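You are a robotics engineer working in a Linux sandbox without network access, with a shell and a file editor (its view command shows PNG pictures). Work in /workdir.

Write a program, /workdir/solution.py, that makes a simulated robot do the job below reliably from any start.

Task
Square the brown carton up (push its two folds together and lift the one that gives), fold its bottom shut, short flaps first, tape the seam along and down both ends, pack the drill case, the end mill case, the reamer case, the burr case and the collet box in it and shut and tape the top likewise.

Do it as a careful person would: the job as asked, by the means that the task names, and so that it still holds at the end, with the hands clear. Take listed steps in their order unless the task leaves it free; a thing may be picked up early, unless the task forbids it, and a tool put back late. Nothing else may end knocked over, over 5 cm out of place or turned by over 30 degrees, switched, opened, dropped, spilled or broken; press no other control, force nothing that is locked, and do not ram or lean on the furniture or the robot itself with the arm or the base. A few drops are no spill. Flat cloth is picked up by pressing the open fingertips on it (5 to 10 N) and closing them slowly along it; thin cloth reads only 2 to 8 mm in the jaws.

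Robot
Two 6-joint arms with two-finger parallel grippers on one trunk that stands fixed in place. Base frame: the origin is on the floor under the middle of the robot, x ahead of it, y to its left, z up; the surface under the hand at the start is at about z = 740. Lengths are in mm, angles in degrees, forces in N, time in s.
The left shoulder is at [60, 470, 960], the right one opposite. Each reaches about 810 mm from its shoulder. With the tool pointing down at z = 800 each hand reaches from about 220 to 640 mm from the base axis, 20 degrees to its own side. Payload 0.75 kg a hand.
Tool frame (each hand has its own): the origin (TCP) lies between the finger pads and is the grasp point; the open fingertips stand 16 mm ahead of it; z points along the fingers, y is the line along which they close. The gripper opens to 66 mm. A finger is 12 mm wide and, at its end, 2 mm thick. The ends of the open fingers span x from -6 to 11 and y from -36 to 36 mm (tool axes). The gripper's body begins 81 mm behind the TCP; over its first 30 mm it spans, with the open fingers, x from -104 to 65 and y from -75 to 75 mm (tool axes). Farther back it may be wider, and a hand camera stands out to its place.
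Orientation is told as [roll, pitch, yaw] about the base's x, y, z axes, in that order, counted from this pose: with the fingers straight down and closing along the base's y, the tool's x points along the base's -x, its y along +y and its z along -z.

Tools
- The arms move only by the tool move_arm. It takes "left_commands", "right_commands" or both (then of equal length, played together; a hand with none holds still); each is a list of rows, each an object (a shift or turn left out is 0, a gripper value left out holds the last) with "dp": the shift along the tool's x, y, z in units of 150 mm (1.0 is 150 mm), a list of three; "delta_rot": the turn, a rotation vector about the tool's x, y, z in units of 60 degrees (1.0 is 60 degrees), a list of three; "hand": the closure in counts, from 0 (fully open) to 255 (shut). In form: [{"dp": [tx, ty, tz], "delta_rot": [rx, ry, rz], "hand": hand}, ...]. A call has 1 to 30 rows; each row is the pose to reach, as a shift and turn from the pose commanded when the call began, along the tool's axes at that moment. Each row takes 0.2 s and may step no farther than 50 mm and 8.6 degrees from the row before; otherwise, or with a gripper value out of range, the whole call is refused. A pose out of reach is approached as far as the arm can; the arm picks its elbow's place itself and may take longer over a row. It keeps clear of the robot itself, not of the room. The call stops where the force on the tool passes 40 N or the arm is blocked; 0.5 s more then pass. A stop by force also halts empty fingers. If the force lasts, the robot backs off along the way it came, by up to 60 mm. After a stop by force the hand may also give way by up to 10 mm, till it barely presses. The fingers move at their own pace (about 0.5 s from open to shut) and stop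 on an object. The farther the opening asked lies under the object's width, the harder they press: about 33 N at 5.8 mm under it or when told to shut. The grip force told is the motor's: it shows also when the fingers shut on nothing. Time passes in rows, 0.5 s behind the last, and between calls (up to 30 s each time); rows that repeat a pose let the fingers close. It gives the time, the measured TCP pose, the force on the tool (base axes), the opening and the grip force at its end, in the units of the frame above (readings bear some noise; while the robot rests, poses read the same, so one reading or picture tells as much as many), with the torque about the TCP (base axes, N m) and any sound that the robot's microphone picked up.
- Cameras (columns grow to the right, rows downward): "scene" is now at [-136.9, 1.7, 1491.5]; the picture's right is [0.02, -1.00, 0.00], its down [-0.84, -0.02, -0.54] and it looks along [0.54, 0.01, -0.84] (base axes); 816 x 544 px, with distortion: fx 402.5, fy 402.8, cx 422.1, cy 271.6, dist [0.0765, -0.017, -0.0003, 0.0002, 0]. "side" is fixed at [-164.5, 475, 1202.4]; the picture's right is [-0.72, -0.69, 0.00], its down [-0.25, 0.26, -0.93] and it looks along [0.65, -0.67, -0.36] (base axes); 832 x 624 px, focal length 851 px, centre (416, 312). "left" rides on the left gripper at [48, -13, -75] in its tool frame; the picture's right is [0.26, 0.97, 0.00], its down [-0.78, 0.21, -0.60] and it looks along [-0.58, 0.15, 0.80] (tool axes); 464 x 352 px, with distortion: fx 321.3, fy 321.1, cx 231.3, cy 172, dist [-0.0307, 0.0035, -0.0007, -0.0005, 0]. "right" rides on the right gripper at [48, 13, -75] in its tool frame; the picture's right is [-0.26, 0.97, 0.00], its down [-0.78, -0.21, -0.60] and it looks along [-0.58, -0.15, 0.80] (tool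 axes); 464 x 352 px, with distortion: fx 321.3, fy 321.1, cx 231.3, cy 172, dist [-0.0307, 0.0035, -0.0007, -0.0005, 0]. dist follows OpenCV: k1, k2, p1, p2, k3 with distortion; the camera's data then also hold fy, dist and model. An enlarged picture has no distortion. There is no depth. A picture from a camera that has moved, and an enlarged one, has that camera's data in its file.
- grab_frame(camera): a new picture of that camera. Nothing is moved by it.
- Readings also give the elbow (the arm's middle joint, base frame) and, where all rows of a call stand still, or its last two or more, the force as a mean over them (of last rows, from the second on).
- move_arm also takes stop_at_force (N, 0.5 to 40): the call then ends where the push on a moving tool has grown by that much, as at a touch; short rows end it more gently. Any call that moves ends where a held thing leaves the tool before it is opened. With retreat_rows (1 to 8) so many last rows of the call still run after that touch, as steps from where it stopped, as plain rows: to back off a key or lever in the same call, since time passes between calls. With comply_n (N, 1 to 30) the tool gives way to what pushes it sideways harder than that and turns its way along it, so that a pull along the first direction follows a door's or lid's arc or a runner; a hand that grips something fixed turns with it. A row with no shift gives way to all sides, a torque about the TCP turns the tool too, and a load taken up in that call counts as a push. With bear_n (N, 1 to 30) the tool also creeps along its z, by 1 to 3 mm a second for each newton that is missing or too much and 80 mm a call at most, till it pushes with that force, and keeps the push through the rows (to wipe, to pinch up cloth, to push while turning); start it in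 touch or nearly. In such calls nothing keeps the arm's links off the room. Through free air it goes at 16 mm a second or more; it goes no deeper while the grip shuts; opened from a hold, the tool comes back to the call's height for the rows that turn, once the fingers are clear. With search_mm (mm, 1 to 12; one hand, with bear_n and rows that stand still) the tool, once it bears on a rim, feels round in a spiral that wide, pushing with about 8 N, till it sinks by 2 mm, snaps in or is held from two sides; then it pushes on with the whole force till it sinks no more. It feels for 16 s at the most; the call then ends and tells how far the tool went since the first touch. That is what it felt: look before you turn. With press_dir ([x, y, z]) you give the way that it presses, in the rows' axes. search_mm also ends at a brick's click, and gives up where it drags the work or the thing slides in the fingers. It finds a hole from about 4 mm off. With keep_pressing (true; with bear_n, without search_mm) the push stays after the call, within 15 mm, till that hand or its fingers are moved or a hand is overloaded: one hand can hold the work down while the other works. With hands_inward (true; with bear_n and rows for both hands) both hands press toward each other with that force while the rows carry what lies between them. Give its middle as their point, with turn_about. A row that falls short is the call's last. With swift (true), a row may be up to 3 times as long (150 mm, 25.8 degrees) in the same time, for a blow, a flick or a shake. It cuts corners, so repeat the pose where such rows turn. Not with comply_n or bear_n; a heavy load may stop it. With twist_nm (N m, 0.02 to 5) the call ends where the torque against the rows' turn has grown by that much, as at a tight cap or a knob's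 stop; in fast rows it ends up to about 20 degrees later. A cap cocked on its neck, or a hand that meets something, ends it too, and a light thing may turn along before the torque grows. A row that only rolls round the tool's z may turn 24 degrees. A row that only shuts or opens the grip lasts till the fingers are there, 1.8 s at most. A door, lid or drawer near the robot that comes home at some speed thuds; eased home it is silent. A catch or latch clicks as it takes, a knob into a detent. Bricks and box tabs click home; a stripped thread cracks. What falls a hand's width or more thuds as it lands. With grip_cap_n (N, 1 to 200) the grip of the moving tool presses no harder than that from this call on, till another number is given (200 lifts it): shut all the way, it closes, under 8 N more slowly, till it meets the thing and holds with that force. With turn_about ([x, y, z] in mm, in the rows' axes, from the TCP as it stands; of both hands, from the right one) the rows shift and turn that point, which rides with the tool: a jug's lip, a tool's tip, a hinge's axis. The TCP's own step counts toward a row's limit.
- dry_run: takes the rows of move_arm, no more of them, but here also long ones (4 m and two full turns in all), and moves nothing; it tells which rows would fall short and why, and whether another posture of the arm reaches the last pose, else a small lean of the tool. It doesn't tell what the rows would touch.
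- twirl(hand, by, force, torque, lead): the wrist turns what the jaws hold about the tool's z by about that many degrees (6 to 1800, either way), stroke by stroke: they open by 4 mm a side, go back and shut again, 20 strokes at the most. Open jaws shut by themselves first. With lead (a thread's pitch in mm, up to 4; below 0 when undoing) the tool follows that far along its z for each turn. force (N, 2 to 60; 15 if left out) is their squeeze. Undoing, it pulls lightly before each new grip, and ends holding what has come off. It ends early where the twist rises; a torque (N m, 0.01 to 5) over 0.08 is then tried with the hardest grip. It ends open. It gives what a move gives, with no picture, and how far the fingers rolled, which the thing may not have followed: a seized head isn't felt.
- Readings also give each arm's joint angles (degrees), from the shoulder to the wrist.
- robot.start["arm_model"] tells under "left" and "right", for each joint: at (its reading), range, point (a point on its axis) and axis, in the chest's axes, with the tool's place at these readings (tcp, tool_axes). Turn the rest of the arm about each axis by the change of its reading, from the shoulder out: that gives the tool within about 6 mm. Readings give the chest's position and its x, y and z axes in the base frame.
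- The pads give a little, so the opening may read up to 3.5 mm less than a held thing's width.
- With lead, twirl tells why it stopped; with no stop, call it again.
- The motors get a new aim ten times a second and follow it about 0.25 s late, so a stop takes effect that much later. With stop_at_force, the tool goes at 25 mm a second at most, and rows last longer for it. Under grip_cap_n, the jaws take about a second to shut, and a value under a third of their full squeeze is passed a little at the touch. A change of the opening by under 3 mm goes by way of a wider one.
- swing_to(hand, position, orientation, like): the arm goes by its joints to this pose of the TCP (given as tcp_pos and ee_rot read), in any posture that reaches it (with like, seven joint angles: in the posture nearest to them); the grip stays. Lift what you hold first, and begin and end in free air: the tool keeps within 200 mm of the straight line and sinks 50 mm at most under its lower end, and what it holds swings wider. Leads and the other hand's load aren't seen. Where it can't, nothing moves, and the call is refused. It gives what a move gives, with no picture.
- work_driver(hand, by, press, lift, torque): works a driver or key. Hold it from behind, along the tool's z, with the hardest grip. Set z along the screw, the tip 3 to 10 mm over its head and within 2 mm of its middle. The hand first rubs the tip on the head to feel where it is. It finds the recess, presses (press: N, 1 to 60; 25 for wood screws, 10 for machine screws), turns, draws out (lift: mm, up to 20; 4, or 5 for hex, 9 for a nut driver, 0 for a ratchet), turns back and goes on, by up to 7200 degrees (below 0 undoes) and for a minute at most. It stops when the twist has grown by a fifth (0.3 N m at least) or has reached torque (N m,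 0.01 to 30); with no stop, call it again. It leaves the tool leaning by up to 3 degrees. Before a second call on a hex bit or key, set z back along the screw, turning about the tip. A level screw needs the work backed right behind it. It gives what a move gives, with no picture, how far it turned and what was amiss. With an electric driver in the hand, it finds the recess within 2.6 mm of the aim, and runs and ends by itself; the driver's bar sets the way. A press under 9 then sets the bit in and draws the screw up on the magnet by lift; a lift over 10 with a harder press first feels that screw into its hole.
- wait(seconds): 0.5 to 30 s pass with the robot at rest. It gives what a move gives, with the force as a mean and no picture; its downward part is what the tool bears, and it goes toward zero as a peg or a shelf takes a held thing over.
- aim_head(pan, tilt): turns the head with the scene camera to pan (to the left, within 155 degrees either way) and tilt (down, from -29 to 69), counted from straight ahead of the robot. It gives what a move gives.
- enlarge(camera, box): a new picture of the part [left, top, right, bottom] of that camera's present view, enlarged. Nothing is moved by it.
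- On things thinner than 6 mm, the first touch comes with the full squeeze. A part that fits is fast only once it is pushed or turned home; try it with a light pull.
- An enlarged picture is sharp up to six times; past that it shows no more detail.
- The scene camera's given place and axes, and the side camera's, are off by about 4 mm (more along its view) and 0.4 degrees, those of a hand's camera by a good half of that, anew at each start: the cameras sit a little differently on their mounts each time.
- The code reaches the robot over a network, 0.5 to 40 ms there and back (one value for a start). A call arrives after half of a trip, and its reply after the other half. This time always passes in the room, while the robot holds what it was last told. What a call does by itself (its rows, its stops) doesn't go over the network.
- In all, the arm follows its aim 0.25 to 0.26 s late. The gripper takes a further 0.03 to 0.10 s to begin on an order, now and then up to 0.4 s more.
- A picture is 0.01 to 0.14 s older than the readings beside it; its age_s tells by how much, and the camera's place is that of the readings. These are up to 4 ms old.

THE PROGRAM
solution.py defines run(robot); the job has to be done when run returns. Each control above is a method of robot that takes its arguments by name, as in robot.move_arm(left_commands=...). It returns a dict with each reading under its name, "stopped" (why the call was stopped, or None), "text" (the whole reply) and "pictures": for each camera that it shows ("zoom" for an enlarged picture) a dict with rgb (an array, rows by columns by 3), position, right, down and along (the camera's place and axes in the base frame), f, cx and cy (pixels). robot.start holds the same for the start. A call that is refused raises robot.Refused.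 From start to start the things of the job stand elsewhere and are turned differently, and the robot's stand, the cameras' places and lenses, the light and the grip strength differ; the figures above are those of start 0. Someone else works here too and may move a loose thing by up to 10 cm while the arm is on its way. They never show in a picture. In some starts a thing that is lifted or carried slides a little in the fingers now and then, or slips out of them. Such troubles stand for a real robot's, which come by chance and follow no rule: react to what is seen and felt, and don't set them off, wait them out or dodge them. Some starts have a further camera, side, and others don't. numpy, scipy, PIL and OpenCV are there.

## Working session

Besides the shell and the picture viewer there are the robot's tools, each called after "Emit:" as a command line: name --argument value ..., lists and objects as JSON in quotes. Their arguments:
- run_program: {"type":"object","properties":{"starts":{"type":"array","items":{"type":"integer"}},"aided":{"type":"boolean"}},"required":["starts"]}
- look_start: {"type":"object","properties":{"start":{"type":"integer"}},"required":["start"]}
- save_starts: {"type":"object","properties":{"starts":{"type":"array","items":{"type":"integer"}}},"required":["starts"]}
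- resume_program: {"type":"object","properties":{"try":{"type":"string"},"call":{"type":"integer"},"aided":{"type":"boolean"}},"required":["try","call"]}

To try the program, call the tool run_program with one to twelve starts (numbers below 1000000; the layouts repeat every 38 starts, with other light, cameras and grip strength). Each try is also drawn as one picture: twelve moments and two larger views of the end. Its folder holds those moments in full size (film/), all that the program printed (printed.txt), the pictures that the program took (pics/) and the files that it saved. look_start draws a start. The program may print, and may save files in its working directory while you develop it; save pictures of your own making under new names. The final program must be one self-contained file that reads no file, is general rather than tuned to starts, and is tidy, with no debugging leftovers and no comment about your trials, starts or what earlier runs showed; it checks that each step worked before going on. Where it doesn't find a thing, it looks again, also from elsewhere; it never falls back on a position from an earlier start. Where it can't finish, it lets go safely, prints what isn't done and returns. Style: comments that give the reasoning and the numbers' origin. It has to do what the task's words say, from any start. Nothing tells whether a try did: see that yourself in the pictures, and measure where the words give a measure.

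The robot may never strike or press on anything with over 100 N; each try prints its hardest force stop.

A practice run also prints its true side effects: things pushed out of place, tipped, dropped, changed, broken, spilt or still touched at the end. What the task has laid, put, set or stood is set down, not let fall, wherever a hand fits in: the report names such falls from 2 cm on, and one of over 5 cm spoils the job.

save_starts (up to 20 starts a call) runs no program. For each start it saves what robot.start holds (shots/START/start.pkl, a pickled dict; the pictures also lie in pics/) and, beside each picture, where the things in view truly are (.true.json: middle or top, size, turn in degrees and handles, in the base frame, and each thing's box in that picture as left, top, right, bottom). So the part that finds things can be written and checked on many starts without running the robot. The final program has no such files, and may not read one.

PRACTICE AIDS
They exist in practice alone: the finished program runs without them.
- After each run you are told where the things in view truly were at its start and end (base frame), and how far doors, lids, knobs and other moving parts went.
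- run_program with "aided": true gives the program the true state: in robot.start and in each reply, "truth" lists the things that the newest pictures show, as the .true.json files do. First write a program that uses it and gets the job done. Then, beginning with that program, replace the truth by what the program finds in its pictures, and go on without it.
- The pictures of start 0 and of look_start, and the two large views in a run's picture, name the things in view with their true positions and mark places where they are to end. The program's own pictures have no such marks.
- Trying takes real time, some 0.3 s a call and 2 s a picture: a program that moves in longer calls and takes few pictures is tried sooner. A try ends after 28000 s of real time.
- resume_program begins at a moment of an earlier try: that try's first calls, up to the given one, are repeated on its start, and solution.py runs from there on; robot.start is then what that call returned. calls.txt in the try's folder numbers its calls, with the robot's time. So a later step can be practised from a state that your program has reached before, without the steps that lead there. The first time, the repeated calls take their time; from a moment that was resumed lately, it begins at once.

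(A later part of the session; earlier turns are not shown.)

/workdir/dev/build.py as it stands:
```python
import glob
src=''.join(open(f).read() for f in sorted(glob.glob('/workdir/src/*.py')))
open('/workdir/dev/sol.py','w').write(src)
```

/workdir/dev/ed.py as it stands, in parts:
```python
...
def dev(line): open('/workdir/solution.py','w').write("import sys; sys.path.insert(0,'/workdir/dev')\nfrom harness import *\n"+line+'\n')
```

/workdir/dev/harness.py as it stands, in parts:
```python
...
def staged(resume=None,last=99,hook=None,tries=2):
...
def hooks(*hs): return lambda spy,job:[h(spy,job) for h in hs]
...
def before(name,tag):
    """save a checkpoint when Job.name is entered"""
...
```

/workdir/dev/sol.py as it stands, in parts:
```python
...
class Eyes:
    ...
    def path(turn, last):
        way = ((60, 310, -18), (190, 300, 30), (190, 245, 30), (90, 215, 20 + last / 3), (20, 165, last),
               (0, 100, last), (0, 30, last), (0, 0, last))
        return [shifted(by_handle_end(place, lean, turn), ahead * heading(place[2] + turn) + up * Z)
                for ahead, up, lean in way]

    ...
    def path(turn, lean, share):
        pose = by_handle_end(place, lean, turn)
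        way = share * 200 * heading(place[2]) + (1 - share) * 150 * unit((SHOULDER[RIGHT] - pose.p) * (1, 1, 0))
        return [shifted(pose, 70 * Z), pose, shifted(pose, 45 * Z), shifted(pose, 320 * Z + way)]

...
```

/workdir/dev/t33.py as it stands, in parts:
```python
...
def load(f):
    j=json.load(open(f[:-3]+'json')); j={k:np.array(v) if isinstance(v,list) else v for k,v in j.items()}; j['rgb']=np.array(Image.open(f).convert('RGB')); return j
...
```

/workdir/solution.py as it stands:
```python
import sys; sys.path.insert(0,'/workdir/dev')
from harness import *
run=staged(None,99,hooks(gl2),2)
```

```bash
cd /workdir; cat src/b_arms.py; grep -n "def long_flaps" -A42 src/e_paths.py
```

```text
# ---------------------------------------------------------------------------------------------
# Moving

# Waist, shoulder and elbow at rest: the wrist is 500 mm over the table and out at the side, so
# the hand may turn any way there, and it hides none of the work from the head's camera.
REST = {LEFT: vec(18, -15, 100, 0, 85, 0), RIGHT: vec(-10, -15, 100, 0, 85, 0)}


def by_hand(pairs):
    """Pairs of (left pose, right pose) as each hand's path."""
    return dict(zip(HANDS, zip(*pairs)))


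class Arm:
    """What has been asked of one arm, and how to ask so that it gets there."""

    def __init__(self, hand):
        self.hand = hand
        self.zero = np.zeros(6)             # true joint angles less the read ones
        self.load = (0.0, NONE)             # weight in the hand, and its middle in the tool's axes

    def restart(self, q):
        """Take the place where the arm is as its goal: at the beginning, and after a stop."""
        self.goal, self.q = chain(self.hand, q)[0], q
        self.bias, self.drag = np.zeros(6), np.zeros(6)
        self.sent, self.guessed = self.command(self.q, NONE), True

    def command(self, q, push):
        """The pose to command so that the soft joints come to rest at q, exerting `push`."""
        self.drag = np.clip(self.drag + (q - self.q) / 0.15, -1, 1)
        self.q = q
        pose, J = chain(self.hand, q)
        weight, middle = self.load
        wrench = np.r_[push, NONE][:6] + np.r_[weight * Z, np.cross(pose.R @ middle / 1000, weight * Z)]
        give = np.degrees(J.T @ wrench / STIFFNESS)
        aim = q - self.zero - droop(q, J) + FRICTION_LAG * self.drag + self.bias + give
        return chain(self.hand, aim)[0]


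class Motion:
    """Moves of one or both hands. Arguments named `paths`, `poses` or `jaws` map hands to theirs."""

    def __init__(self, robot):
        self.robot, self.reading, self.heard = robot, robot.start, ''
        self.arms = {hand: Arm(hand) for hand in HANDS}
        self.restart()

    def call(self, name, **arguments):
        try:
            reply = getattr(self.robot, name)(**arguments)
        except self.robot.Refused as refusal:
            raise Trouble(f'{name} was refused: {refusal}') from None
        if 'left_tcp_pos' in reply:
            self.reading = reply
        self.heard += ''.join(line for line in reply['text'].splitlines() if 'heard' in line)
        return reply

    def act(self, name, **arguments):
        """A call that moves."""
        try:
            reply = self.call(name, **arguments)
            if reply['stopped'] or 'out of reach' in reply['text']:
                raise Trouble(reply['stopped'] or 'a pose was out of reach')
        except Trouble:
            self.restart()
            raise

    def restart(self):
        for hand, arm in self.arms.items():
            arm.restart(self.joints(hand))

    def joints(self, hand):
        """The true joint angles. The third of the seven readings is a dummy."""
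        return np.delete(self.reading[hand + '_joint angles'], 2) + self.arms[hand].zero

    def pose(self, hand):
        return chain(hand, self.joints(hand))[0]

    def set_zero(self, hand, zero):
        arm = self.arms[hand]
        arm.q, arm.zero = arm.q + zero - arm.zero, zero
        arm.goal = chain(hand, arm.q)[0]

    def opening(self, hand):
        return self.reading[hand + '_gripper_width']

    def goal(self, hand):
        return self.arms[hand].goal

    def lag(self, hand):
        return self.goal(hand).p - self.pose(hand).p

    def send(self, rows, jaws=None, **options):
        """Play rows of (joint angles, push), at most 30 a call and less than half a turn."""
        commands = {hand: [] for hand in rows}
        last = [self.arms[hand].sent for hand in rows]
        for row in zip(*rows.values()):
            poses = [self.arms[hand].command(*wish) for hand, wish in zip(rows, row)]
            count = max(between(a, b, 49, 8.5) for a, b in zip(last, poses))    # a row's limits
            for hand, a, b in zip(rows, last, poses):
                commands[hand] += blend(a, b, count)
            last = poses
        while any(commands.values()):
            count = 0
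            for row in zip(*(commands[hand][:30] for hand in rows)):
                if count and any(np.linalg.norm(turn_between(self.arms[hand].sent.R, pose.R)) > 160
                                 for hand, pose in zip(rows, row)):
                    break
                count += 1
            arguments = {}
            for hand in rows:
                origin = self.arms[hand].sent
                grip = {'hand': round(255 * (1 - min(jaws[hand], 66) / 66))} if hand in (jaws or ()) else {}
                arguments[hand + '_commands'] = [
                    {'dp': (origin.R.T @ (pose.p - origin.p) / 150).tolist(),
                     'delta_rot': (turn_between(origin.R, pose.R) / 60).tolist(), **grip}
                    for pose in commands[hand][:count]]
            self.act('move_arm', **arguments, **options)
            for hand in rows:
                self.arms[hand].sent, commands[hand] = commands[hand][count - 1], commands[hand][count:]

    def follow(self, paths, step=30, turn=6, jaws=None, **options):
        """Move in straight lines through lists of poses, at `step` mm and `turn` degrees a row.
        A push changes by 1.5 N a row at most, since it stands for a shift of some millimetres."""
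        rows = {hand: [] for hand in paths}
        last = {hand: self.goal(hand) for hand in paths}
        q = {hand: self.arms[hand].q for hand in paths}
        for poses in zip(*paths.values()):
            count = max(max(between(last[hand], pose, step, turn),
                            int(np.linalg.norm(pose.push[:3] - last[hand].push[:3]) / 1.5) + 1)
                        for hand, pose in zip(paths, poses))
            for hand, pose in zip(paths, poses):
                for row in blend(last[hand], pose, count):
                    following, spare = nearest_posture(hand, row, q[hand])
                    if spare < 0 or np.abs(following - q[hand]).max() > 40:
                        raise Trouble(f'the {hand} hand cannot reach {np.round(row.p)}')
                    q[hand] = following
                    rows[hand].append((following, row.push))
                last[hand] = pose
        for hand in paths:
            self.arms[hand].goal = last[hand]
        self.send(rows, jaws, **options)

    def move(self, hand, *poses, jaw=None, **options):
        self.follow({hand: poses}, jaws=None if jaw is None else {hand: jaw}, **options)

    def both(self, *pairs, **options):
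        self.follow(by_hand(pairs), **options)

    def grip(self, jaws, **options):
        self.follow({hand: [self.goal(hand)] * 2 for hand in jaws}, jaws=jaws, **options)

    def pinch(self, jaws, force):
        """Set the jaws on card, which springs in them; the robot may take that for a loss and stop."""
        for _ in range(3):
            try:
                return self.grip(jaws, grip_cap_n=force)
            except Trouble as trouble:
                if 'left the tool' not in str(trouble):
                    raise

    def bend(self, poses, angles, pushes):
        """Take both hands through the pairs poses(angle, pushes) against a resistance that is not
        known. A hand that trails lacks as much push as its joints have given, and gets most of it."""
        for angle in angles:
            for _ in range(3):
                pair = poses(angle, pushes)
                self.both(pair, step=8)
                trails, gives = [], []
                for hand, pose in zip(HANDS, pair):
                    lever = unit(pose.push) @ chain(hand, self.arms[hand].q)[1][:3]
                    trails.append(self.lag(hand) @ unit(pose.push))
                    gives.append(1000 * np.sum(lever ** 2 / STIFFNESS))
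                pushes = np.clip(pushes + 0.7 * np.divide(trails, np.maximum(gives, 1.5)), 1, 18)
                if max(trails) < 6:
                    break
        return pushes

    def trim(self, *hands):
        """In free air: take what the joints now miss their goal by into all later commands."""
        for hand in hands:
            arm = self.arms[hand]
            arm.bias = arm.bias + arm.q - self.joints(hand)

    def glide(self, routes, jaws=None):
        """Move by the joints through lists of joint angles; the hand that is done first waits."""
        rows = {}
        for hand, route in routes.items():
            q, rows[hand] = self.arms[hand].q, []
            for target in route:
                poses = [chain(hand, q + k * (target - q))[0] for k in np.linspace(0, 1, 9)]
                count = max(int(np.abs(target - q).max() / 8) + 1,
                            *(between(a, b, 40 / 8, 7.5 / 8) for a, b in zip(poses, poses[1:])))
                rows[hand] += [(angles, NONE) for angles in np.linspace(q, target, count + 1)[1:]]
                q = target
        count = max(map(len, rows.values()))
        for hand, row in rows.items():
            row += row[-1:] * (count - len(row))
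            self.arms[hand].goal = chain(hand, row[-1][0])[0]
        self.send(rows, jaws)
        for hand in routes:
            if np.abs(self.joints(hand) - self.arms[hand].q).max() > 25:
                self.restart()
                raise Trouble(f'the {hand} arm took another posture than the one asked for')

    def folded(self, hand):
        """The arm drawn back and up in its own plane."""
        q = self.arms[hand].q
        return np.r_[q[0], REST[hand][1:3], q[3:]]

    def rest(self, *hands, jaws=None):
        """Draw the arms back to their rest, leaving the wrists as they are."""
        self.glide({hand: [self.folded(hand), np.r_[REST[hand][:3], self.arms[hand].q[3:]]]
                    for hand in hands}, jaws)

    def swing(self, hand, q):
        """swing_to takes the wrist through its singularity. It also names a pose outright, whereas
        rows count from the last command, which after a stop is only guessed."""
        arm = self.arms[hand]
        arm.bias, arm.guessed = np.zeros(6), False
        arm.goal, arm.sent = chain(hand, q)[0], arm.command(q, NONE)
        turn = Rotation.from_matrix(arm.sent.R @ DOWN.T).as_euler('xyz', degrees=True)
        self.act('swing_to', hand=hand, position=arm.sent.p.tolist(), orientation=turn.tolist(),
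                 like=np.insert(q, 2, 0).tolist())

    def travel(self, targets, jaws=None):
        """Go to joint angles by way of the rest, where the wrist has room to turn."""
        def resting(hand, bend):
            q = self.arms[hand].q
            return np.r_[REST[hand][:3], q[3], bend, q[5]]

        bends = {hand: self.arms[hand].q[4] for hand in targets}
        routes = {hand: [self.folded(hand), resting(hand, np.copysign(max(abs(bend), 30), bend))]
                  for hand, bend in bends.items()}
        swings = [hand for hand in targets if bends[hand] * targets[hand][4] < 0 or self.arms[hand].guessed]
        if swings:
            self.glide({hand: [route[0], resting(hand, np.copysign(30, bends[hand]))]
                        for hand, route in routes.items()}, jaws)
            for hand in swings:
                self.swing(hand, resting(hand, np.copysign(30, targets[hand][4])))
            routes = {hand: [] for hand in targets}
        for hand, target in targets.items():
            arm = REST[hand][:3]
            routes[hand] += [np.r_[arm, target[3:]], np.r_[target[0], arm[1:], target[3:]], target]
        self.glide(routes, jaws)

    def begin(self, paths, jaws=None):
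        """Travel to the first poses of paths, in the postures that can follow them best."""
        targets = {}
        for hand, poses in paths.items():
            options = [(margin(hand, poses, q), q) for q in postures(hand, poses[0])[0]]
            spare, targets[hand] = max(options, key=lambda option: min(option[0], 12) + (option[1][4] > 0))
            if spare < 0:
                raise Trouble(f'the {hand} hand cannot work at {np.round(poses[-1].p)}')
        self.travel(targets, jaws)
        self.trim(*paths)

    def settle(self, *hands):
        """In free air: take up what the joints miss their goal by."""
        self.trim(*hands)
        self.follow({hand: [self.goal(hand)] for hand in hands})

    def lift(self, hand, by, **options):
        self.move(hand, shifted(self.goal(hand), by), **options)

    def back_out(self, hand):
        """From wherever a hand is: back along its fingers and up, as far as it reaches."""
        pose = self.goal(hand)
        back = shifted(pose, -20 * pose.R[:, 2])
        rise = max(0, TABLE + 210 - tip_of(back)[2])
        for share in (1, 0.6, 0.3):
            path = [Pose(pose.p, pose.R), *lifting(hand, back, max(45, share * rise))]
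            if margin(hand, path, self.arms[hand].q) > 0 and postures(hand, path[-1])[1] > 25:
                self.move(hand, *path, step=15)
                break
        self.rest(hand)
105:def long_flaps(carton, angle, pushes=(0, 0), gap=0, beyond=0, roll=None):
106-    """The right fingertips on the near long flap and one open left finger on the far one. Once
107-    these are flat, the left hand rolls to 0, which puts a finger on each. Under flaps that are
108-    spread the hands come in flatter and more from the side."""
109-    spread = [-70, 0]
110-    (far, out_far), (near, out_near) = (
111-        on_flap(carton, side, angle, np.interp(angle, [30, 90], [58, radius]) + beyond, gap)
112-        for side, radius in ((FAR, 46), (NEAR, 50)))
113-    way = -heading(carton.yaw - np.interp(angle, spread, [60, 25]))
114-    left = leaning(way, 43, np.interp(angle, [0, 90], [-100, -60]) if roll is None else roll)
115-    right = leaning(heading(carton.yaw - np.interp(angle, spread, [52, 65])), np.interp(angle, spread, [54, 37]), 85)
116-    # The fingertips pass each other by 30 to 40 mm, which keeps the hands 25 mm apart. They push
117-    # along their line, lest the carton turn.
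118-    passing = np.interp(angle, [30, 90], [30, 40])
119-    slant = passing * cos(angle) / ((near - far) @ carton.across) * carton.along
120-    return (tip_at(far + 25 * carton.along, left, -pushes[0] * (out_far + slant), side=31),
121-            tip_at(near + (25 - passing) * carton.along, right, -pushes[1] * (out_near - slant)))
122-
123-
124-def spreading(carton, angle, pushes=(0, 0), gap=0, beyond=0):
125-    """The shut left fingers inside the far long flap and the open right ones inside the near
126-    one, which they bend outward by `angle`. Their taper keeps them off a flap that is upright."""
127-    poses = []
128-    for side, push, taper in zip((FAR, NEAR), pushes, (13, 22)):
129-        inside = 2 + gap + np.interp(angle, [0, 30, 90], [taper, 9, 2])
130-        point, normal = on_flap(carton, side, -angle, 57 + beyond, -inside)
131-        if side == FAR:
132-            R = leaning(-carton.along, 25, -90)
133-        else:
134-            R, point = leaning(-carton.across, np.interp(angle, [0, 60], [24, 5]), 180), point + 5 * carton.along
135-        poses.append(tip_at(point, R, push * normal))
136-    return poses
137-
138-
139-# In the gun's frame: the axle of the roller, and the tool on the handle. The fingers lean
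140-# towards the roller, so that they are near the gun's middle and clear of its roll.
141-ROLLER, GUN_WEIGHT = vec(141.5, -50.5, 0), 5.4
142-GUN_SHAPE = [((-91, -17.5, 0), (122, 20, 34)), ((69, 0, -2), (168, 125, 54))]
143-GUN_POINTS = np.vstack([lattice(*block(*part)[[0, -1]].T) for part in GUN_SHAPE])
144-
145-
146-def gun_grip(lean):
147-    return Pose(vec(-50, -17.5, -1), axes(vec(sin(lean), 0, -cos(lean)), -Y))
```

```bash
cd /workdir/dev; ls; cat l.sh m.sh r.sh; ls /workdir; ls /workdir/tries 2>/dev/null | tail -12
```

```text
__pycache__
build.py
col.py
crop.py
ds.py
ed.py
ev.py
ev2.py
fake.py
harness.py
hv.py
job.py
kin.py
l.sh
last.py
lib.py
m.sh
ortho.py
p.py
plan.py
q.py
q.sh
r.sh
sheet.py
sol.py
t1.py
t10.py
t11.py
t12.py
t2.py
t20.py
t21.py
t22.py
t23.py
t24.py
t25.py
t26.py
t27.py
t28.py
t29.py
t3.py
t30.py
t31.py
t32.py
t33.py
t34.py
t35.py
t36.py
t37.py
t38.py
t4.py
t40.py
t41.py
t42.py
t43.py
t5.py
t6.py
t7.py
t8.py
t9.py
te.py
tg.py
tg2.py
tg3.py
tgr.py
tt.py
tv.py
vis.py
x1.py
x2.py
x3.py
x4.py
#!/bin/bash
# l.sh RUN: short logs
for d in /workdir/runs/$1*; do echo "#### $(basename $d)"; cut -c1-${2:-190} $d/log.txt | awk '/^== .*(TROUBLE|FAILED)/{k=2;print;next} /^==/{k=0;printf "%s\n",$0;next} /^    /{if(k>0||ALL){print;k--};next} {print}' ALL=$3; done
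#!/bin/bash
# m.sh RUN [cols]: only what is unusual
/workdir/dev/l.sh $1 400 | sed -E 's/np\.(float|int)64//g; s/ heard .*//; s/; the commanded pose.*//; s/ \(the readings.*//' | grep -vE '^ +\[[0-9]+\] (picked|fold gave True|strip whole True|NOTE heard: snap None)' | grep -vE '^== \[[0-9]+\] (0|2|3|5|6|7|8|9|10) ' | cut -c1-${2:-190}
#!/bin/bash
# r.sh RUN: the edges of each strip
for d in /workdir/runs/$1*; do echo "## $(basename $d)"; grep -E "roll \[|strip|NOTE|Trying|^== .* (4|12) |TROUBLE" $d/log.txt | awk '/strip|Trying|^==/ || /snap/&&!/NOTE/ || /208 +-7/ || /282 +2 +1|279 +3/ || /282 +6 +2/&&/rip/' | sed 's/box.*w / w /; s/ heard .*//' | sed 's/^ *//' | cut -c1-125; done
bak
dev
pics
runs
shots
solution.py
src
start0
tools
view
```

```bash
cd /workdir; awk '/== \[440\]/,/\[596\] TROUBLE/' runs/102_start110/log.txt | cut -c1-260 | grep -v " roll \[" | head -70; ls runs/102_start110 | head -30
```

```text
== [440] 11 pack the collet box t=907 cpu=146 heard 
    [426.0, 4.0, 790.0] -87.0 90 ltf=0
  [474] fold_short_flaps [434.0, -50.0, 790.0] -43.0 90 btf=-72.8 bw=90.6 rtf=86.6 rw=89.4
  at seal:2271 > f:101 > fold_long_flaps:2068
Trying to fold and tape its top: the left fingers do not keep both long flaps down.
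== [509] TROUBLE t=1052 cpu=179 heard 
    [456.0, -52.0, 790.0] -49.0 90 bbf=90 btf=90.7 bw=90.6 fbf=90 ftf=7.1 lbf=89.7 ltf=94.9 lw=89.4 rtf=96.3
    true [ 398.6 -103.   789.9] yaw -49.1 up [ 0. -0.  1.] th 89.4 | seen [ 397.5 -101.6  131.3    1.   838.    90.    90.    90.     6.5]
  [534] fold_long_flaps [461.0, -52.0, 790.0] -51.0 90 bbf=90 btf=90.2 bw=90.6 fbf=90 ftf=90.3 lbf=89.7 ltf=90 lw=89.4 rtf=90
  [548] grip [-55.7 -17.5  -5. ] 54
  [553] NOTE heard: rip, snap, rip None
  at seal:2273 > tape:2234 > f:101 > roll_down:2204 > f:187
Trying to fold and tape its top: the right hand cannot reach [244.  98. 975.].
== [596] TROUBLE t=1190 cpu=200 heard 
calls.txt
ck0.pkl
ck1.pkl
ck10.pkl
ck11.pkl
ck2.pkl
ck3.pkl
ck4.pkl
ck5.pkl
ck6.pkl
ck7.pkl
ck8.pkl
ck9.pkl
film
film.png
log.txt
pics
pics.pkl
printed.txt
solution.py
```

```bash
cd /workdir; awk '/== \[518\]/,/\[615\]/' runs/102_start113/log.txt | cut -c1-260 | grep -v " roll \[" | head -70; cat dev/harness.py | head -220
```

```text
== [518] 11 pack the collet box t=1085 cpu=184 heard 
    [425.0, 6.0, 790.0] -89.0 90 ltf=0 lw=87.5
    true [348.6   0.2 789.8] yaw -88.5 up [-0.  0.  1.] th 87.5 | seen [350.1   1.1  90.5   2.5 838.   -0.1  -0.8 -74.6 -69.9]
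  [553] fold_short_flaps [433.0, -47.0, 790.0] -43.0 90 btf=-72.8 bw=92.5 rtf=85.8 rw=87.5
  at seal:2271 > f:101 > fold_long_flaps:2068
Trying to fold and tape its top: the left fingers do not keep both long flaps down.
== [590] TROUBLE t=1231 cpu=213 heard 
    [456.0, -49.0, 790.0] -48.0 90 bbf=90 btf=90.6 bw=91.3 fbf=90 ftf=28.5 lbf=89.7 ltf=93 lw=88.7 rtf=95.5
    true [ 400.  -101.6  789.9] yaw -48.1 up [ 0. -0.  1.] th 88.7 | seen [398.2 -99.7 131.    1.  838.   90.   90.   90.   90. ]
  [615] fold_long_flaps [452.0, -52.0, 790.0] -46.0 90 bbf=90 btf=90.3 bw=91.2 fbf=90 ftf=90.3 lbf=89.7 ltf=90 lw=88.8 rtf=90
"""dev only: logs truth, counts calls, saves checkpoints"""
import glob,sys,os,pickle,contextlib,traceback,time; sys.path.insert(0,'/workdir/dev')
import sol
from sol import *
np.set_printoptions(precision=1,suppress=True,linewidth=220)
class Spy:
    def __init__(s,robot,n=0,start=None):
        s.r=robot; s.n=n; s.start=start or robot.start; s.Refused=robot.Refused; s.now={}; s.truth={}; s.clock=0; s.watch=None; s.pics=[]; s.q=None
    def __getattr__(s,name):
        def f(**k):
            s.n+=1; r=getattr(s.r,name)(**k); s.clock=r.get('clock',s.clock)
            if r.get('truth') and r.get('pictures'):
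                t=r['truth']; s.now={x['name']:x for x in (t['things'] if isinstance(t,dict) else t)}; s.truth.update(s.now)
            if 'left_tcp_pos' in r: s.q={h:np.delete(r[h+'_joint angles'],2) for h in HANDS}
            if name=='enlarge': s.pics.append((s.n,{a:b for a,b in r['pictures']['zoom'].items() if a!='rgb'},dict(s.now),s.q))
            odd=[l for l in r['text'].split('\n') if 'heard' in l or 'reach' in l]
            if r.get('stopped') or any(set(l.replace(',','').split())-{'heard:','rip'} for l in odd): print(f'  [{s.n}] NOTE',' | '.join(odd)[:120],r.get('stopped') and r['stopped'][:100])
            if name=='move_arm' and s.watch: s.watch(r)
            return r
        return f
def angles(T):
    o={k.replace('brown carton ',''):v['now'] for k,v in T.items() if 'now' in v}; c=T.get('brown carton',{})
    return f"T {c.get('centre')} {c.get('yaw')} {c.get('tilt')} "+' '.join(''.join(w[0] for w in k.split())+'=%g'%v for k,v in sorted(o.items()))
def boxpose(now):
    T={k.replace('brown carton','').strip():v for k,v in now.items() if k.startswith('brown')}
    th=[T[k]['now'] for k in ('left wall','right wall') if k in T]+[180-T[k]['now'] for k in ('back wall',) if k in T]
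    th=th[0] if th else 90; d=vec(cos(th),0,sin(th)); e=vec(-sin(th),0,cos(th))
    W={'front':-75*d-2*Z,'back':75*d+2*Z,'left':-100*X+2*e,'right':100*X-2*e}; P=[];Q=[]
    for k,v in T.items():
        w=k.split()
        if k=='': P.append(W['front']);Q.append(v['centre'])
        elif w[-1]=='wall': P.append(W[w[0]]);Q.append(v['centre'])
        elif w[-1]=='flap': P.append(W[w[0]]+Y*(48 if w[0] in('front','back') else 45)*(1 if w[1]=='top' else -1));Q.append(v['pivot'])
    if len(P)<3: return None
    P=np.array(P,float);Q=np.array(Q,float); R=Rotation.align_vectors(Q-Q.mean(0),P-P.mean(0))[0].as_matrix()
    return Q.mean(0)-R@P.mean(0),R,th
def logged(fn):
    def run(robot):
        with open('log.txt','w',buffering=1) as f, contextlib.redirect_stdout(f):
            spy=Spy(robot)
            try: fn(spy)
            except Exception: traceback.print_exc(file=f)
            pickle.dump(spy.pics,open('pics.pkl','wb'))
    return run
def report(spy,job,tag):
    v=job.eyes.view(vec(420,-60,800),620); b=boxpose(spy.now); print(f'== [{spy.n}] {tag} t={spy.clock:.0f} cpu={time.process_time():.0f} heard',job.motion.heard[-60:]); job.motion.heard=''
    print('   ',angles(spy.now)[2:]); 
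    if b: print('    true',b[0],'yaw %.1f'%azimuth(b[1][:,0]),'up',b[1][:,1],'th',b[2],'| seen',np.array([*job.carton[:5],*job.carton.flaps]) if job.carton else job.lying if job.lying is not None else job.flat)
def save(spy,job,i):
    r=job.motion.robot; job.motion.robot=None; pickle.dump((spy.n,i,job,spy.truth),open(f'ck{i}.pkl','wb')); job.motion.robot=r
def staged(resume=None,last=99,hook=None,tries=2):
    @logged
    def run(spy):
        i=0
        if resume:
            spy.n,i,job,spy.truth=pickle.load(open(glob.glob('/workdir/runs/'+resume)[0],'rb')); job.motion.robot=spy; i+=1; [a.__dict__.setdefault('guessed',True) for a in job.motion.arms.values()]
        else: job=Job(spy)
        if hook: hook(spy,job)
        notes(spy,job,tries)
        for i,(words,*step) in list(enumerate(job.steps()))[i:last+1]:
            if not job.attempt(words,*step): report(spy,job,'FAILED'); return
            report(spy,job,f'{i} {words}'); save(spy,job,i)
    return run
def peek(spy,job,tag='',width=450):
    c=job.carton; m=job.motion; job.eyes.view(c.rim,width); b=boxpose(spy.now); F=lambda v:vec(v@c.along,v@c.across,v[2])
    A=angles(spy.now).split(); A=[a for a in A if '=' in a and 'w=' not in a]
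    print(f'[{spy.n}] {tag}',' '.join(A),'box',b and F(b[0]-c.rim+48*Z),b and '%.0f'%wrap(azimuth(b[1][:,0])-c.yaw,180),b and '%.0f'%np.degrees(np.arccos(min(1,abs(b[1][2,1])))),'lag',*[F(m.lag(h)) for h in HANDS],'F',*['%.0f'%np.linalg.norm(m.goal(h).push[:3]) for h in HANDS])
def stepwise(spy,job,when=lambda k:k.get('step',30)<=8):
    m=job.motion; follow=Motion.follow
    def f(self,paths,**k):
        if not when(k): return follow(self,paths,**k)
        for row in zip(*paths.values()): follow(self,{h:[p] for h,p in zip(paths,row)},**k); peek(spy,job)
    Motion.follow=f
def truegun(spy,job):
    g=spy.now.get('blue tape gun')
    if not g: return None
    P=job.motion.pose(RIGHT); G=P.R@job.grip.R.T; C=vec(*g['centre'])
    a=unit(G@vec(-93,-17.5,0)); d=unit(vec(*g['handles'][0])-C); return C,Rotation.from_rotvec(np.cross(a,d)).as_matrix()@G
def gunlog(spy,job):
    roll=Job.roll
    def f(self,*way,**k):
        roll(self,*way,**k); c=self.carton; self.eyes.view(c.rim+way[-1][0]*c.along+60*Z,420); t=truegun(spy,job); F=lambda v:vec(v@c.along,v@c.across,v[2])
        A=' '.join(a for a in angles(spy.now).split() if 'f=' in a); b=boxpose(spy.now)
        print(f'[{spy.n}]',np.array(way[-1][:3],float),'read',np.array(self.roller()),'true',t and F(t[0]+t[1]@ROLLER-c.rim),'w',self.motion.opening(RIGHT),'box',b and F(b[0]-c.rim+48*Z))
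    Job.roll=f

def griplog(spy,job):
    g=Motion.grip
    def f(self,jaws,**k):
        g(self,jaws,**k)
        if len(jaws)==2: peek(spy,job,'grip %s read %s'%(np.array(list(jaws.values())),[self.opening(h) for h in HANDS]))
    Motion.grip=f

class Enough(Exception): pass
def notes(spy,job,tries):
    """log sub-steps and troubles; give up after `tries` troubles in one step"""
    def wrapm(name):
        g=getattr(Job,name)
        if hasattr(g,'plain'): g=g.plain
        def f(self,*a):
            r=g(self,*a)
            if name=='roll_down': print(f'  [{spy.n}] strip whole',r)
            elif name=='pick': print(f'  [{spy.n}] picked',a[0],a[1],tuple(np.round(a[2])),self.layout.cases[a[0]],'true',spy.truth.get(a[0],{}).get('centre'),'w',self.motion.opening(a[1]),'sunk %.1f'%self.sunk[2])
            elif name=='start_fold': print(f'  [{spy.n}] fold gave',r,a[1])
            elif name=='look_at_grip': print(f'  [{spy.n}] grip',self.grip.p,'%.0f'%np.degrees(np.arctan2(self.grip.R[0,2],-self.grip.R[2,2])))
            else: self.eyes.view(self.carton.rim,500); print(f'  [{spy.n}] {name}',angles(spy.now)[2:])
            return r
        f.plain=g; setattr(Job,name,f)
    for n in ('fold_short_flaps','fold_long_flaps','roll_down','pick','look_at_grip','start_fold'): wrapm(n)
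    w=getattr(Job.withdraw,'plain',Job.withdraw); at=getattr(Job.attempt,'plain',Job.attempt); count=[0]
    def withdraw(self):
        report(spy,self,'TROUBLE') if self.eyes.white is not None else None
        count[0]+=1
        if count[0]>tries: raise Enough
        w(self)
    def attempt(self,words,step,*a):
        count[0]=0
        def traced(*a):
            try: step(*a)
            except Trouble:
                print('  at',' > '.join(f'{f.name}:{f.lineno}' for f in traceback.extract_tb(sys.exc_info()[2])[1:6])); raise
        try: return at(self,words,traced,*a)
        except Enough: return False
    withdraw.plain=w; attempt.plain=at; Job.withdraw=withdraw; Job.attempt=attempt
def sqlog(spy,job):
    m=job.motion; follow=Motion.follow
    def f(self,paths,**k):
        if k.get('step',30)>10: return follow(self,paths,**k)
        for row in zip(*paths.values()):
            follow(self,{h:[p] for h,p in zip(paths,row)},**k); job.eyes.view(vec(*job.flat[:2],780),620); b=boxpose(spy.now); c=spy.now.get('brown carton',{})
            print(f'[{spy.n}] th',b and b[2],'front',c.get('centre'),c.get('yaw'),c.get('tilt'),'tips',*[tip_of(m.pose(h)) for h in HANDS],'lag',*[m.lag(h) for h in HANDS],'F',*[np.array(m.reading[h+'_ft_force']) for h in HANDS],'%.0f'%np.linalg.norm(m.goal(RIGHT).push[:3]))
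    Motion.follow=f
def thlog(spy,job,limit=12):
    m=job.motion; follow=Motion.follow
    def f(self,paths,**k):
        if k.get('step',30)>limit: return follow(self,paths,**k)
        for row in zip(*paths.values()):
            follow(self,{h:[p] for h,p in zip(paths,row)},**k); job.eyes.view(vec(400,-130,820),620); b=boxpose(spy.now)
            if not b: print(f'[{spy.n}] none'); continue
            L=lambda p:(p-b[0])@b[1]
            print(f'[{spy.n}] t={spy.clock:.0f} th',b[2],'mid',b[0],'up',b[1][:,1],'tips in box',*[L(tip_of(m.pose(h))) for h in HANDS],'lag',*[m.lag(h) for h in HANDS],'%.0f'%np.linalg.norm(m.goal(RIGHT).push[:3]))
    Motion.follow=f

def longlog(spy,job):
    g=Job.fold_long_flaps
    def f(self):
        old=Motion.follow; stepwise(spy,job,lambda k:True)
        try: g(self)
        finally: Motion.follow=old
    Job.fold_long_flaps=f
def hooks(*hs): return lambda spy,job:[h(spy,job) for h in hs]
def within(name,when=lambda k:k.get('step',30)<=8,stop=False):
    def hook(spy,job):
        g=getattr(Job,name)
        def f(self,*a):
            old=Motion.follow; stepwise(spy,job,when)
            try: g(self,*a)
            finally: Motion.follow=old
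            if stop: report(spy,job,'STOP'); raise Enough
        setattr(Job,name,f)
    return hook

def before(name,tag):
    """save a checkpoint when Job.name is entered"""
    def hook(spy,job):
        g=getattr(Job,name)
        def f(self,*a):
            r=job.motion.robot; job.motion.robot=None; pickle.dump((spy.n,job,spy.truth),open(f'{tag}.pkl','wb')); job.motion.robot=r; print(f'[{spy.n}] saved {tag}')
            return g(self,*a)
        setattr(Job,name,f)
    return hook
def within_ck(path,fn,hook=None):
    @logged
    def run(spy):
        spy.n,job,spy.truth=pickle.load(open(glob.glob('/workdir/runs/'+path)[0],'rb')); job.motion.robot=spy
        if hook: hook(spy,job)
        notes(spy,job,0)
        try: fn(job)
        except Trouble: traceback.print_exc(file=sys.stdout)
        except Enough: pass
        report(spy,job,'END')
    return run

def gl2(spy,job):
    roll=getattr(Job.roll,'plain',Job.roll); last=[vec(0,0)]
    def f(self,*way,**k):
        h=self.motion.heard; self.motion.heard=''; roll(self,*way,**k); hd=self.motion.heard; self.motion.heard=h+hd
        c=self.carton; w=way[-1]; r=np.array(self.roller()); F=lambda v:vec(v@c.along,v@c.across,v[2]); extra=''
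        if len(w)>3 and np.linalg.norm(r-last[0])>9 and not (w[2]==208 and 70<r[0]<100 and abs(r[1]-last[0][1])<4):
            last[0]=r; self.eyes.view(c.rim+w[0]*c.along+40*Z,380); t=truegun(spy,job); b=boxpose(spy.now)
            extra=f"true {t and F(t[0]+t[1]@ROLLER-c.rim)} {t and round(np.degrees(np.arctan2(t[1][2,0],t[1][:,0]@c.along))%360)} box {b and F(b[0]-c.rim+48*Z)[:2]}"
        print(f'    [{spy.n}] roll',np.array([*w[:3],*(w[3] if len(w)>3 else ())],float).round().astype(int),'read',r,extra,'w',self.motion.opening(RIGHT),hd.replace('heard:',''))
    f.plain=roll; Job.roll=f
```

```bash
cd /workdir; sed -n 1824p dev/sol.py; head -40 runs/102_start113/log.txt | cut -c1-260; sed -n 95,110p runs/102_start113/calls.txt | cut -c1-200; cat runs/102_start113/printed.txt | head
```

```text
        motion.move(hand, *path[1:], step=20)
== [50] 0 look over the table t=121 cpu=21 heard 
    [453.0, -214.0, 742.0] -67.0 0 bbf=0 btf=0 bw=178 fbf=0 lbf=0 rbf=-0 rtf=-0 rw=2
    true [ 482.3 -282.9  746.3] yaw -66.9 up [0.9 0.4 0. ] th 2.0 | seen [ 478.6 -283.9  -66.8]
  [67] picked burr case left (np.float64(0.0), np.float64(-10.0), np.float64(0.0), np.float64(0.0)) [533.6  65.8 108.7   0. ] true [532.0, 69.0, 750.0] w 34.8 sunk -0.4
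  [84] picked end mill case left (np.float64(0.0), np.float64(0.0), np.float64(0.0), np.float64(0.0)) [343.6  45.6  20.1   0. ] true [340.0, 44.0, 752.0] w 39.8 sunk -0.1
  [102] NOTE  stopped in row 6 (left hand): the force on the tool passed its limit at 40 N (the readings are from 
  at clear_table:1893 > improve:1880 > f:101 > pick:1824 > move:381
Trying to make room: stopped in row 6 (left hand): the force on the tool passed its limit at 40 N (the readings are from after the stop); the commanded pose is now the measured one.
== [103] TROUBLE t=241 cpu=47 heard 
    [453.0, -214.0, 742.0] -67.0 0 bbf=0 btf=0 bw=178 fbf=0 ftf=0 lbf=0 ltf=0 lw=2 rw=2
    true [ 482.2 -283.   746.3] yaw -66.8 up [0.9 0.4 0. ] th 2.0 | seen [ 478.6 -283.9  -66.8]
  [131] picked drill case left (np.float64(0.0), np.float64(20.0), np.float64(-6.0), np.float64(0.0)) [431.7 -50.4  -1.9   0. ] true [429.0, -49.0, 751.0] w 45.7 sunk -0.3
  [152] picked reamer case right (np.float64(180.0), np.float64(30.0), np.float64(12.0), np.float64(0.0)) [617.5 -72.9 171.4   0. ] true [616.0, -70.0, 753.0] w 25.4 sunk -3.1
== [161] 1 make room t=365 cpu=72 heard 
    [453.0, -214.0, 742.0] -67.0 0 bbf=0 btf=0 bw=178 fbf=0 lbf=0 rbf=-0 rtf=-0 rw=2
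    true [ 482.3 -282.9  746.3] yaw -66.9 up [0.9 0.4 0. ] th 2.0 | seen [ 478.6 -283.9  -66.8]
  [197] fold gave True 6.5
== [205] 2 square the carton up t=469 cpu=79 heard 
    [416.0, -166.0, 742.0] -91.0 0 bbf=0 btf=0 bw=106.4 rbf=-0 rtf=-0 rw=73.6
    true [ 415.5 -187.   815.3] yaw -91.3 up [ 1. -0. -0.] th 73.6 | seen [ 412.2 -185.2  -92.6   13.2]
== [221] 3 stand it bottom up t=508 cpu=84 heard 
    [317.0, -151.0, 864.0] -40.0 90 bbf=0 fbf=0.1 lbf=0 rbf=-0 rw=75.5
    true [ 378.5 -105.2  863.6] yaw -39.3 up [ 0. -0. -1.] th 75.5 | seen [ 379.6 -104.7  139.7  -14.8  912.     2.3   -0.9   -2.1    0.4]
  [246] NOTE  stopped in row 1 (left hand): the held thing left the tool; the commanded pose is now the measured o
  [254] fold_short_flaps [322.0, -159.0, 864.0] -41.0 90 bbf=-1.4 fbf=0.6 ftf=0.8 rbf=106.9 rw=87.3
  [279] fold_long_flaps [332.0, -160.0, 864.0] -37.0 90 bbf=90.4 bw=92.5 fbf=90.4 ftf=0 lbf=94.6 ltf=0 lw=87.5 rbf=94.5 rw=87.5
    [291] roll [-160   15  282] read [-157.1   13.5]  w 21.5 
  [292] grip [-59.8 -17.5  -3.2] 55
    [293] roll [-145  -55  282] read [-143.5  -51.3]  w 21.5 
    [296] roll [-116  -58  282    7    0] read [-107.1  -65.2] true [-117.9    0.1  -66.1] 280 box [-2.3 -2.4] w 22.3 
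    [298] roll [-107  -30  282    6    2] read [-100.7  -34. ] true [-118.5   -0.4  -37.3] 277 box [-2.3 -2.4] w 22.6  rip
    [300] roll [-107  -16  282    6    2] read [-99.9 -17.5] true [-117.9   -1.8  -21.3] 277 box [-2.3 -2.4] w 22.6 
    [301] roll [-100  -12  282    5    1] read [-100.7  -16.8]  w 22.6 
    [302] roll [-100  -10  282    5    1] read [-100.5  -13.3]  w 22.6  rip
    [303] roll [-100   -8  282    5    1] read [-100.3  -11. ]  w 22.6 
    [304] roll [-100   -6  282    5    1] read [-101.2   -8.7]  w 22.6 
    [306] roll [-100   -4  282    5    1] read [-100.1   -8.1] true [-118.2   -0.4  -12.3] 276 box [-2.2 -2.7] w 22.6 
    [307] roll [-100   -2  282    5    1] read [-99.8  -5.3]  w 22.6 
    [308] roll [-100    0  282    5    1] read [-99.8  -2.1]  w 22.6 
    [309] roll [-100    2  282    5    1] read [-99.8  -2.1]  w 22.6 
95 232.1 s move_arm
96 232.1 s enlarge
97 234.0 s move_arm
98 234.7 s move_arm
99 236.9 s move_arm
100 238.0 s move_arm
101 239.7 s move_arm
102 241.2 s move_arm
103 241.3 s enlarge
104 243.4 s move_arm
105 244.5 s move_arm
106 248.3 s move_arm
107 251.7 s move_arm
108 253.9 s move_arm
109 254.6 s swing_to
110 259.9 s move_arm
```

View /workdir/runs/102_start110/film.png

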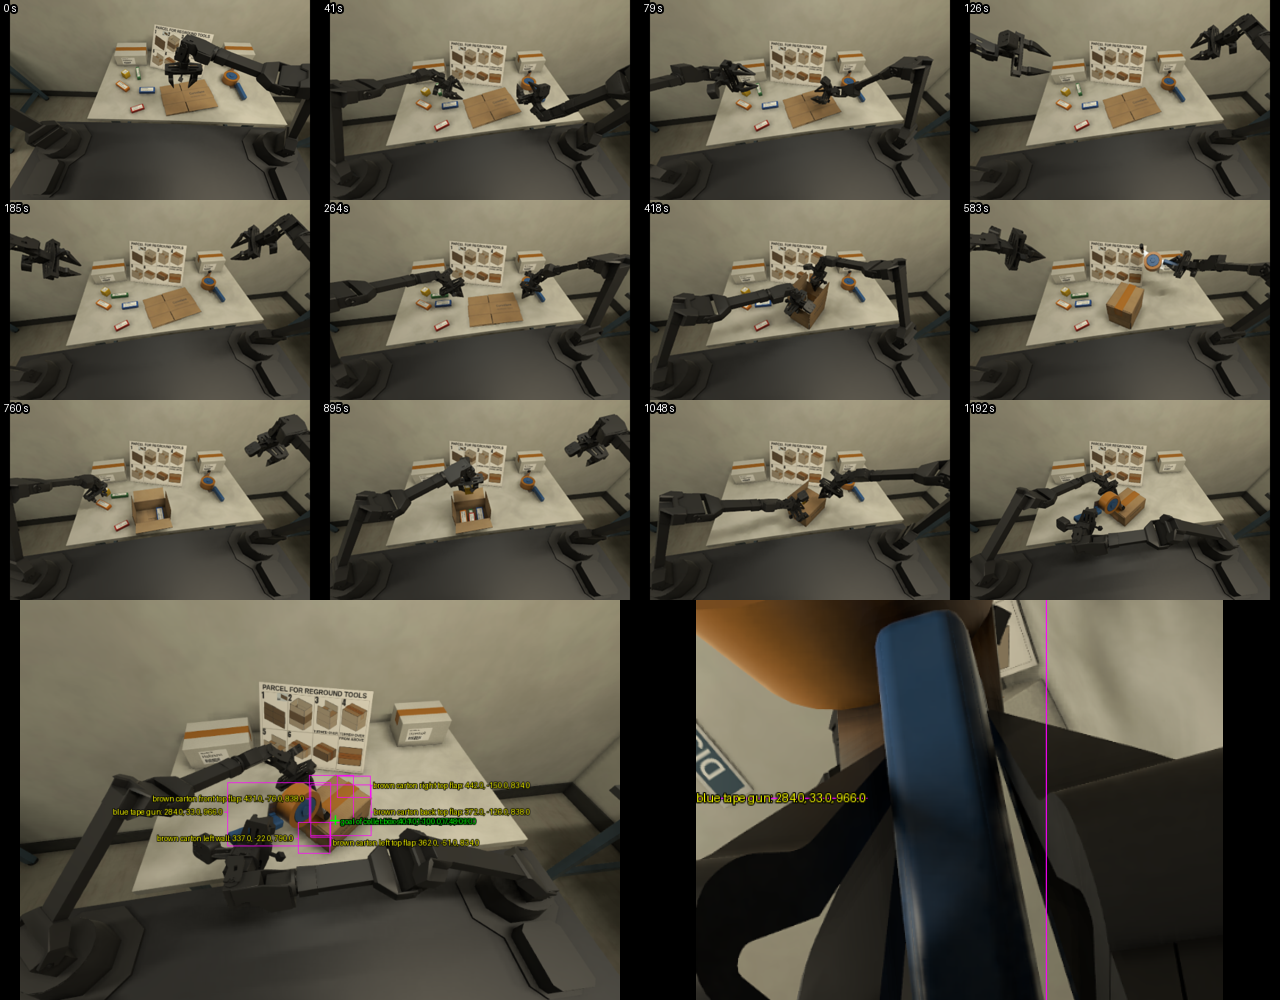

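```bash
cd /workdir/dev; cat ed.py; python3 - <<EOF
from ed import *
dev("run=staged('102_start110/ck11.pkl',99,hooks(longlog,before('fold_long_flaps','lf')),0)")
EOF
cat ../solution.py; python3 - <<EOF
import sys; sys.path.insert(0,'/workdir/dev')
import pickle,numpy as np
p=pickle.load(open('/workdir/runs/102_start113/pics.pkl','rb'))
for n,cam,now,q in p:
    if 84<=n<=131: print(n,{k:(v['centre'],v.get('yaw'),v.get('tilt')) for k,v in now.items() if 'case' in k or 'box' in k}, np.round(q['left']))
EOF
```

```text
import subprocess
def sub(f,a,b):
    f='/workdir/src/'+f; s=open(f).read(); assert s.count(a)==1,(f,a,s.count(a)); open(f,'w').write(s.replace(a,b))
def between(f,a,b,new):
    """replace from marker a up to (not including) marker b"""
    f='/workdir/src/'+f; s=open(f).read(); assert s.count(a)==1,(f,a,s.count(a)); i=s.index(a); j=s.index(b,i+1) if b else len(s); open(f,'w').write(s[:i]+new+s[j:])
def build(): subprocess.run(['python3','/workdir/dev/build.py'],cwd='/workdir')
def dev(line): open('/workdir/solution.py','w').write("import sys; sys.path.insert(0,'/workdir/dev')\nfrom harness import *\n"+line+'\n')
import sys; sys.path.insert(0,'/workdir/dev')
from harness import *
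run=staged('102_start110/ck11.pkl',99,hooks(longlog,before('fold_long_flaps','lf')),0)
92 {'drill case': ([428.0, -54.0, 751.0], -1.0, 0), 'end mill case': ([329.0, 225.0, 752.0], 90.0, 0), 'reamer case': ([616.0, -70.0, 753.0], 173.0, 0), 'burr case': ([569.0, 220.0, 750.0], -90.0, 0), 'collet box': ([426.0, 202.0, 764.0], -92.0, 0)} [ 16. -15. 100.   4.  55. -46.]
96 {'drill case': ([428.0, -54.0, 751.0], -1.0, 0), 'end mill case': ([329.0, 225.0, 752.0], 90.0, 0), 'reamer case': ([616.0, -70.0, 753.0], 173.0, 0), 'burr case': ([569.0, 220.0, 750.0], -90.0, 0), 'collet box': ([426.0, 202.0, 764.0], -92.0, 0)} [ 61.  47.  62. -13.  60.  71.]
103 {'drill case': ([415.0, -34.0, 751.0], 0.0, 0), 'end mill case': ([329.0, 225.0, 752.0], 90.0, 0), 'reamer case': ([616.0, -70.0, 753.0], 173.0, 0), 'burr case': ([569.0, 220.0, 750.0], -90.0, 0), 'collet box': ([426.0, 202.0, 764.0], -92.0, 0)} [ 57.  63.  44. -10.  65.  64.]
118 {'drill case': ([429.0, -49.0, 751.0], -1.0, 0), 'end mill case': ([329.0, 225.0, 752.0], 90.0, 0), 'reamer case': ([616.0, -70.0, 753.0], 173.0, 0), 'burr case': ([569.0, 220.0, 750.0], -90.0, 0), 'collet box': ([426.0, 202.0, 764.0], -92.0, 0)} [ 16. -15. 100. -11.  67.  64.]
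119 {'drill case': ([429.0, -49.0, 751.0], -1.0, 0), 'end mill case': ([329.0, 225.0, 752.0], 90.0, 0), 'reamer case': ([616.0, -70.0, 753.0], 173.0, 0), 'burr case': ([569.0, 220.0, 750.0], -90.0, 0), 'collet box': ([426.0, 202.0, 764.0], -92.0, 0)} [ 16. -15. 100. -11.  67.  64.]
120 {'drill case': ([429.0, -49.0, 751.0], -1.0, 0), 'end mill case': ([329.0, 225.0, 752.0], 90.0, 0), 'reamer case': ([616.0, -70.0, 753.0], 173.0, 0), 'burr case': ([569.0, 220.0, 750.0], -90.0, 0), 'collet box': ([426.0, 202.0, 764.0], -92.0, 0)} [ 16. -15. 100. -11.  67.  64.]
121 {'drill case': ([429.0, -49.0, 751.0], -1.0, 0), 'end mill case': ([329.0, 225.0, 752.0], 90.0, 0), 'reamer case': ([616.0, -70.0, 753.0], 173.0, 0), 'burr case': ([569.0, 220.0, 750.0], -90.0, 0), 'collet box': ([426.0, 202.0, 764.0], -92.0, 0)} [ 16. -15. 100. -11.  67.  64.]
122 {'drill case': ([429.0, -49.0, 751.0], -1.0, 0), 'end mill case': ([329.0, 225.0, 752.0], 90.0, 0), 'reamer case': ([616.0, -70.0, 753.0], 173.0, 0), 'burr case': ([569.0, 220.0, 750.0], -90.0, 0), 'collet box': ([426.0, 202.0, 764.0], -92.0, 0)} [ 16. -15. 100. -11.  67.  64.]
125 {'drill case': ([429.0, -49.0, 751.0], -1.0, 0), 'end mill case': ([329.0, 225.0, 752.0], 90.0, 0), 'reamer case': ([616.0, -70.0, 753.0], 173.0, 0), 'burr case': ([569.0, 220.0, 750.0], -90.0, 0), 'collet box': ([426.0, 202.0, 764.0], -92.0, 0)} [ 61.  46.  63. -13.  59.  70.]
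```

Emit:
resume_program --try "102_start110" --call 440 --aided true

```text
start 110: the program ran to its end; ended at 1047 s after 77 calls; force stops 0; side effects: pk carton back top is still touched; pk carton front top is still touched; picture: runs/103_start110/film.png
truly, at the start (base frame, mm): brown carton middle [416.0, -64.0, 742.0], turned -77.0 degrees; drill case middle [472.0, 144.0, 751.0], turned -87.0 degrees; brown carton inside top [375.0, -74.0, 818.0], turned -77.0 degrees; end mill case middle [502.0, 323.0, 752.0], turned -127.0 degrees; reamer case middle [638.0, 231.0, 753.0], turned 14.0 degrees; burr case middle [320.0, 191.0, 750.0], turned -66.0 degrees; collet box middle [614.0, 320.0, 764.0], turned -37.0 degrees; brown carton left bottom flap middle [330.0, -58.0, 748.0], turned to 0.0 degrees (shut 90.0, open 0.0); brown carton front bottom flap middle [332.0, -84.0, 742.0], turned to 0.0 degrees (shut 90.0, open 0.0); brown carton left wall middle [411.0, -40.0, 748.0], turned to 2.0 degrees (shut 90.0, open 0.0); brown carton back bottom flap middle [366.0, -230.0, 751.0], turned to 0.0 degrees (shut 90.0, open 0.0); brown carton left top flap middle [491.0, -21.0, 748.0], turned to 0.0 degrees (shut 90.0, open 0.0); brown carton back wall middle [450.0, -210.0, 751.0], turned to 178.0 degrees (shut 90.0, open 0.0); brown carton front top flap middle [500.0, -45.0, 742.0], turned to 0.0 degrees (shut 90.0, open 0.0); brown carton back top flap middle [534.0, -191.0, 751.0], turned to 0.0 degrees (shut 90.0, open 0.0)
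truly, at the end (base frame, mm): brown carton middle [436.0, -36.0, 790.0], turned -37.0 degrees; drill case middle [437.0, -123.0, 758.0], turned 54.0 degrees; brown carton inside top [390.0, -97.0, 748.0], turned -37.0 degrees; end mill case middle [349.0, -58.0, 759.0], turned -125.0 degrees; reamer case middle [389.0, -94.0, 756.0], turned -124.0 degrees; burr case middle [369.0, -115.0, 779.0], turned -129.0 degrees; collet box middle [418.0, -54.0, 793.0], turned 53.0 degrees; brown carton back top flap middle [348.0, -156.0, 876.0], turned to 6.8 degrees (shut 90.0, open 0.0); brown carton front top flap middle [435.0, -38.0, 876.0], turned to 3.5 degrees (shut 90.0, open 0.0); brown carton back wall middle [346.0, -160.0, 790.0], turned to 90.9 degrees (shut 90.0, open 0.0); brown carton left top flap middle [336.0, -56.0, 853.0], turned to 60.5 degrees (shut 90.0, open 0.0); brown carton right top flap middle [442.0, -136.0, 835.0], turned to 88.5 degrees (shut 90.0, open 0.0); brown carton back bottom flap middle [369.0, -129.0, 742.0], turned to 90.0 degrees (shut 90.0, open 0.0); brown carton right wall middle [472.0, -159.0, 790.0], turned to 89.1 degrees (shut 90.0, open 0.0); brown carton left wall middle [310.0, -36.0, 790.0], turned to 89.1 degrees (shut 90.0, open 0.0); brown carton right bottom flap middle [441.0, -136.0, 745.0], turned to 89.7 degrees (shut 90.0, open 0.0)
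truly, parts that move: brown carton left bottom flap turns from 90 (shut) to 0 (open) degrees: 0 at the start, 0 to 159.8 on the way, 89.7 at the end; brown carton front bottom flap turns from 90 (shut) to 0 (open) degrees: 0 at the start, 0 to 90.5 on the way, 90 at the end; brown carton left wall turns from 90 (shut) to 0 (open) degrees: 2 at the start, 2 to 98.2 on the way, 89.1 at the end; brown carton back bottom flap turns from 90 (shut) to 0 (open) degrees: 0 at the start, 0 to 90.5 on the way, 90 at the end; brown carton left top flap turns from 90 (shut) to 0 (open) degrees: 0 at the start, 0 to 101.9 on the way, 60.5 at the end; brown carton back wall turns from 90 (shut) to 0 (open) degrees: 178 at the start, 81.8 to 178 on the way, 90.9 at the end; brown carton front top flap turns from 90 (shut) to 0 (open) degrees: 0 at the start, -119.6 to 4 on the way, 3.5 at the end; brown carton back top flap turns from 90 (shut) to 0 (open) degrees: 0 at the start, -128.3 to 6.9 on the way, 6.8 at the end
```

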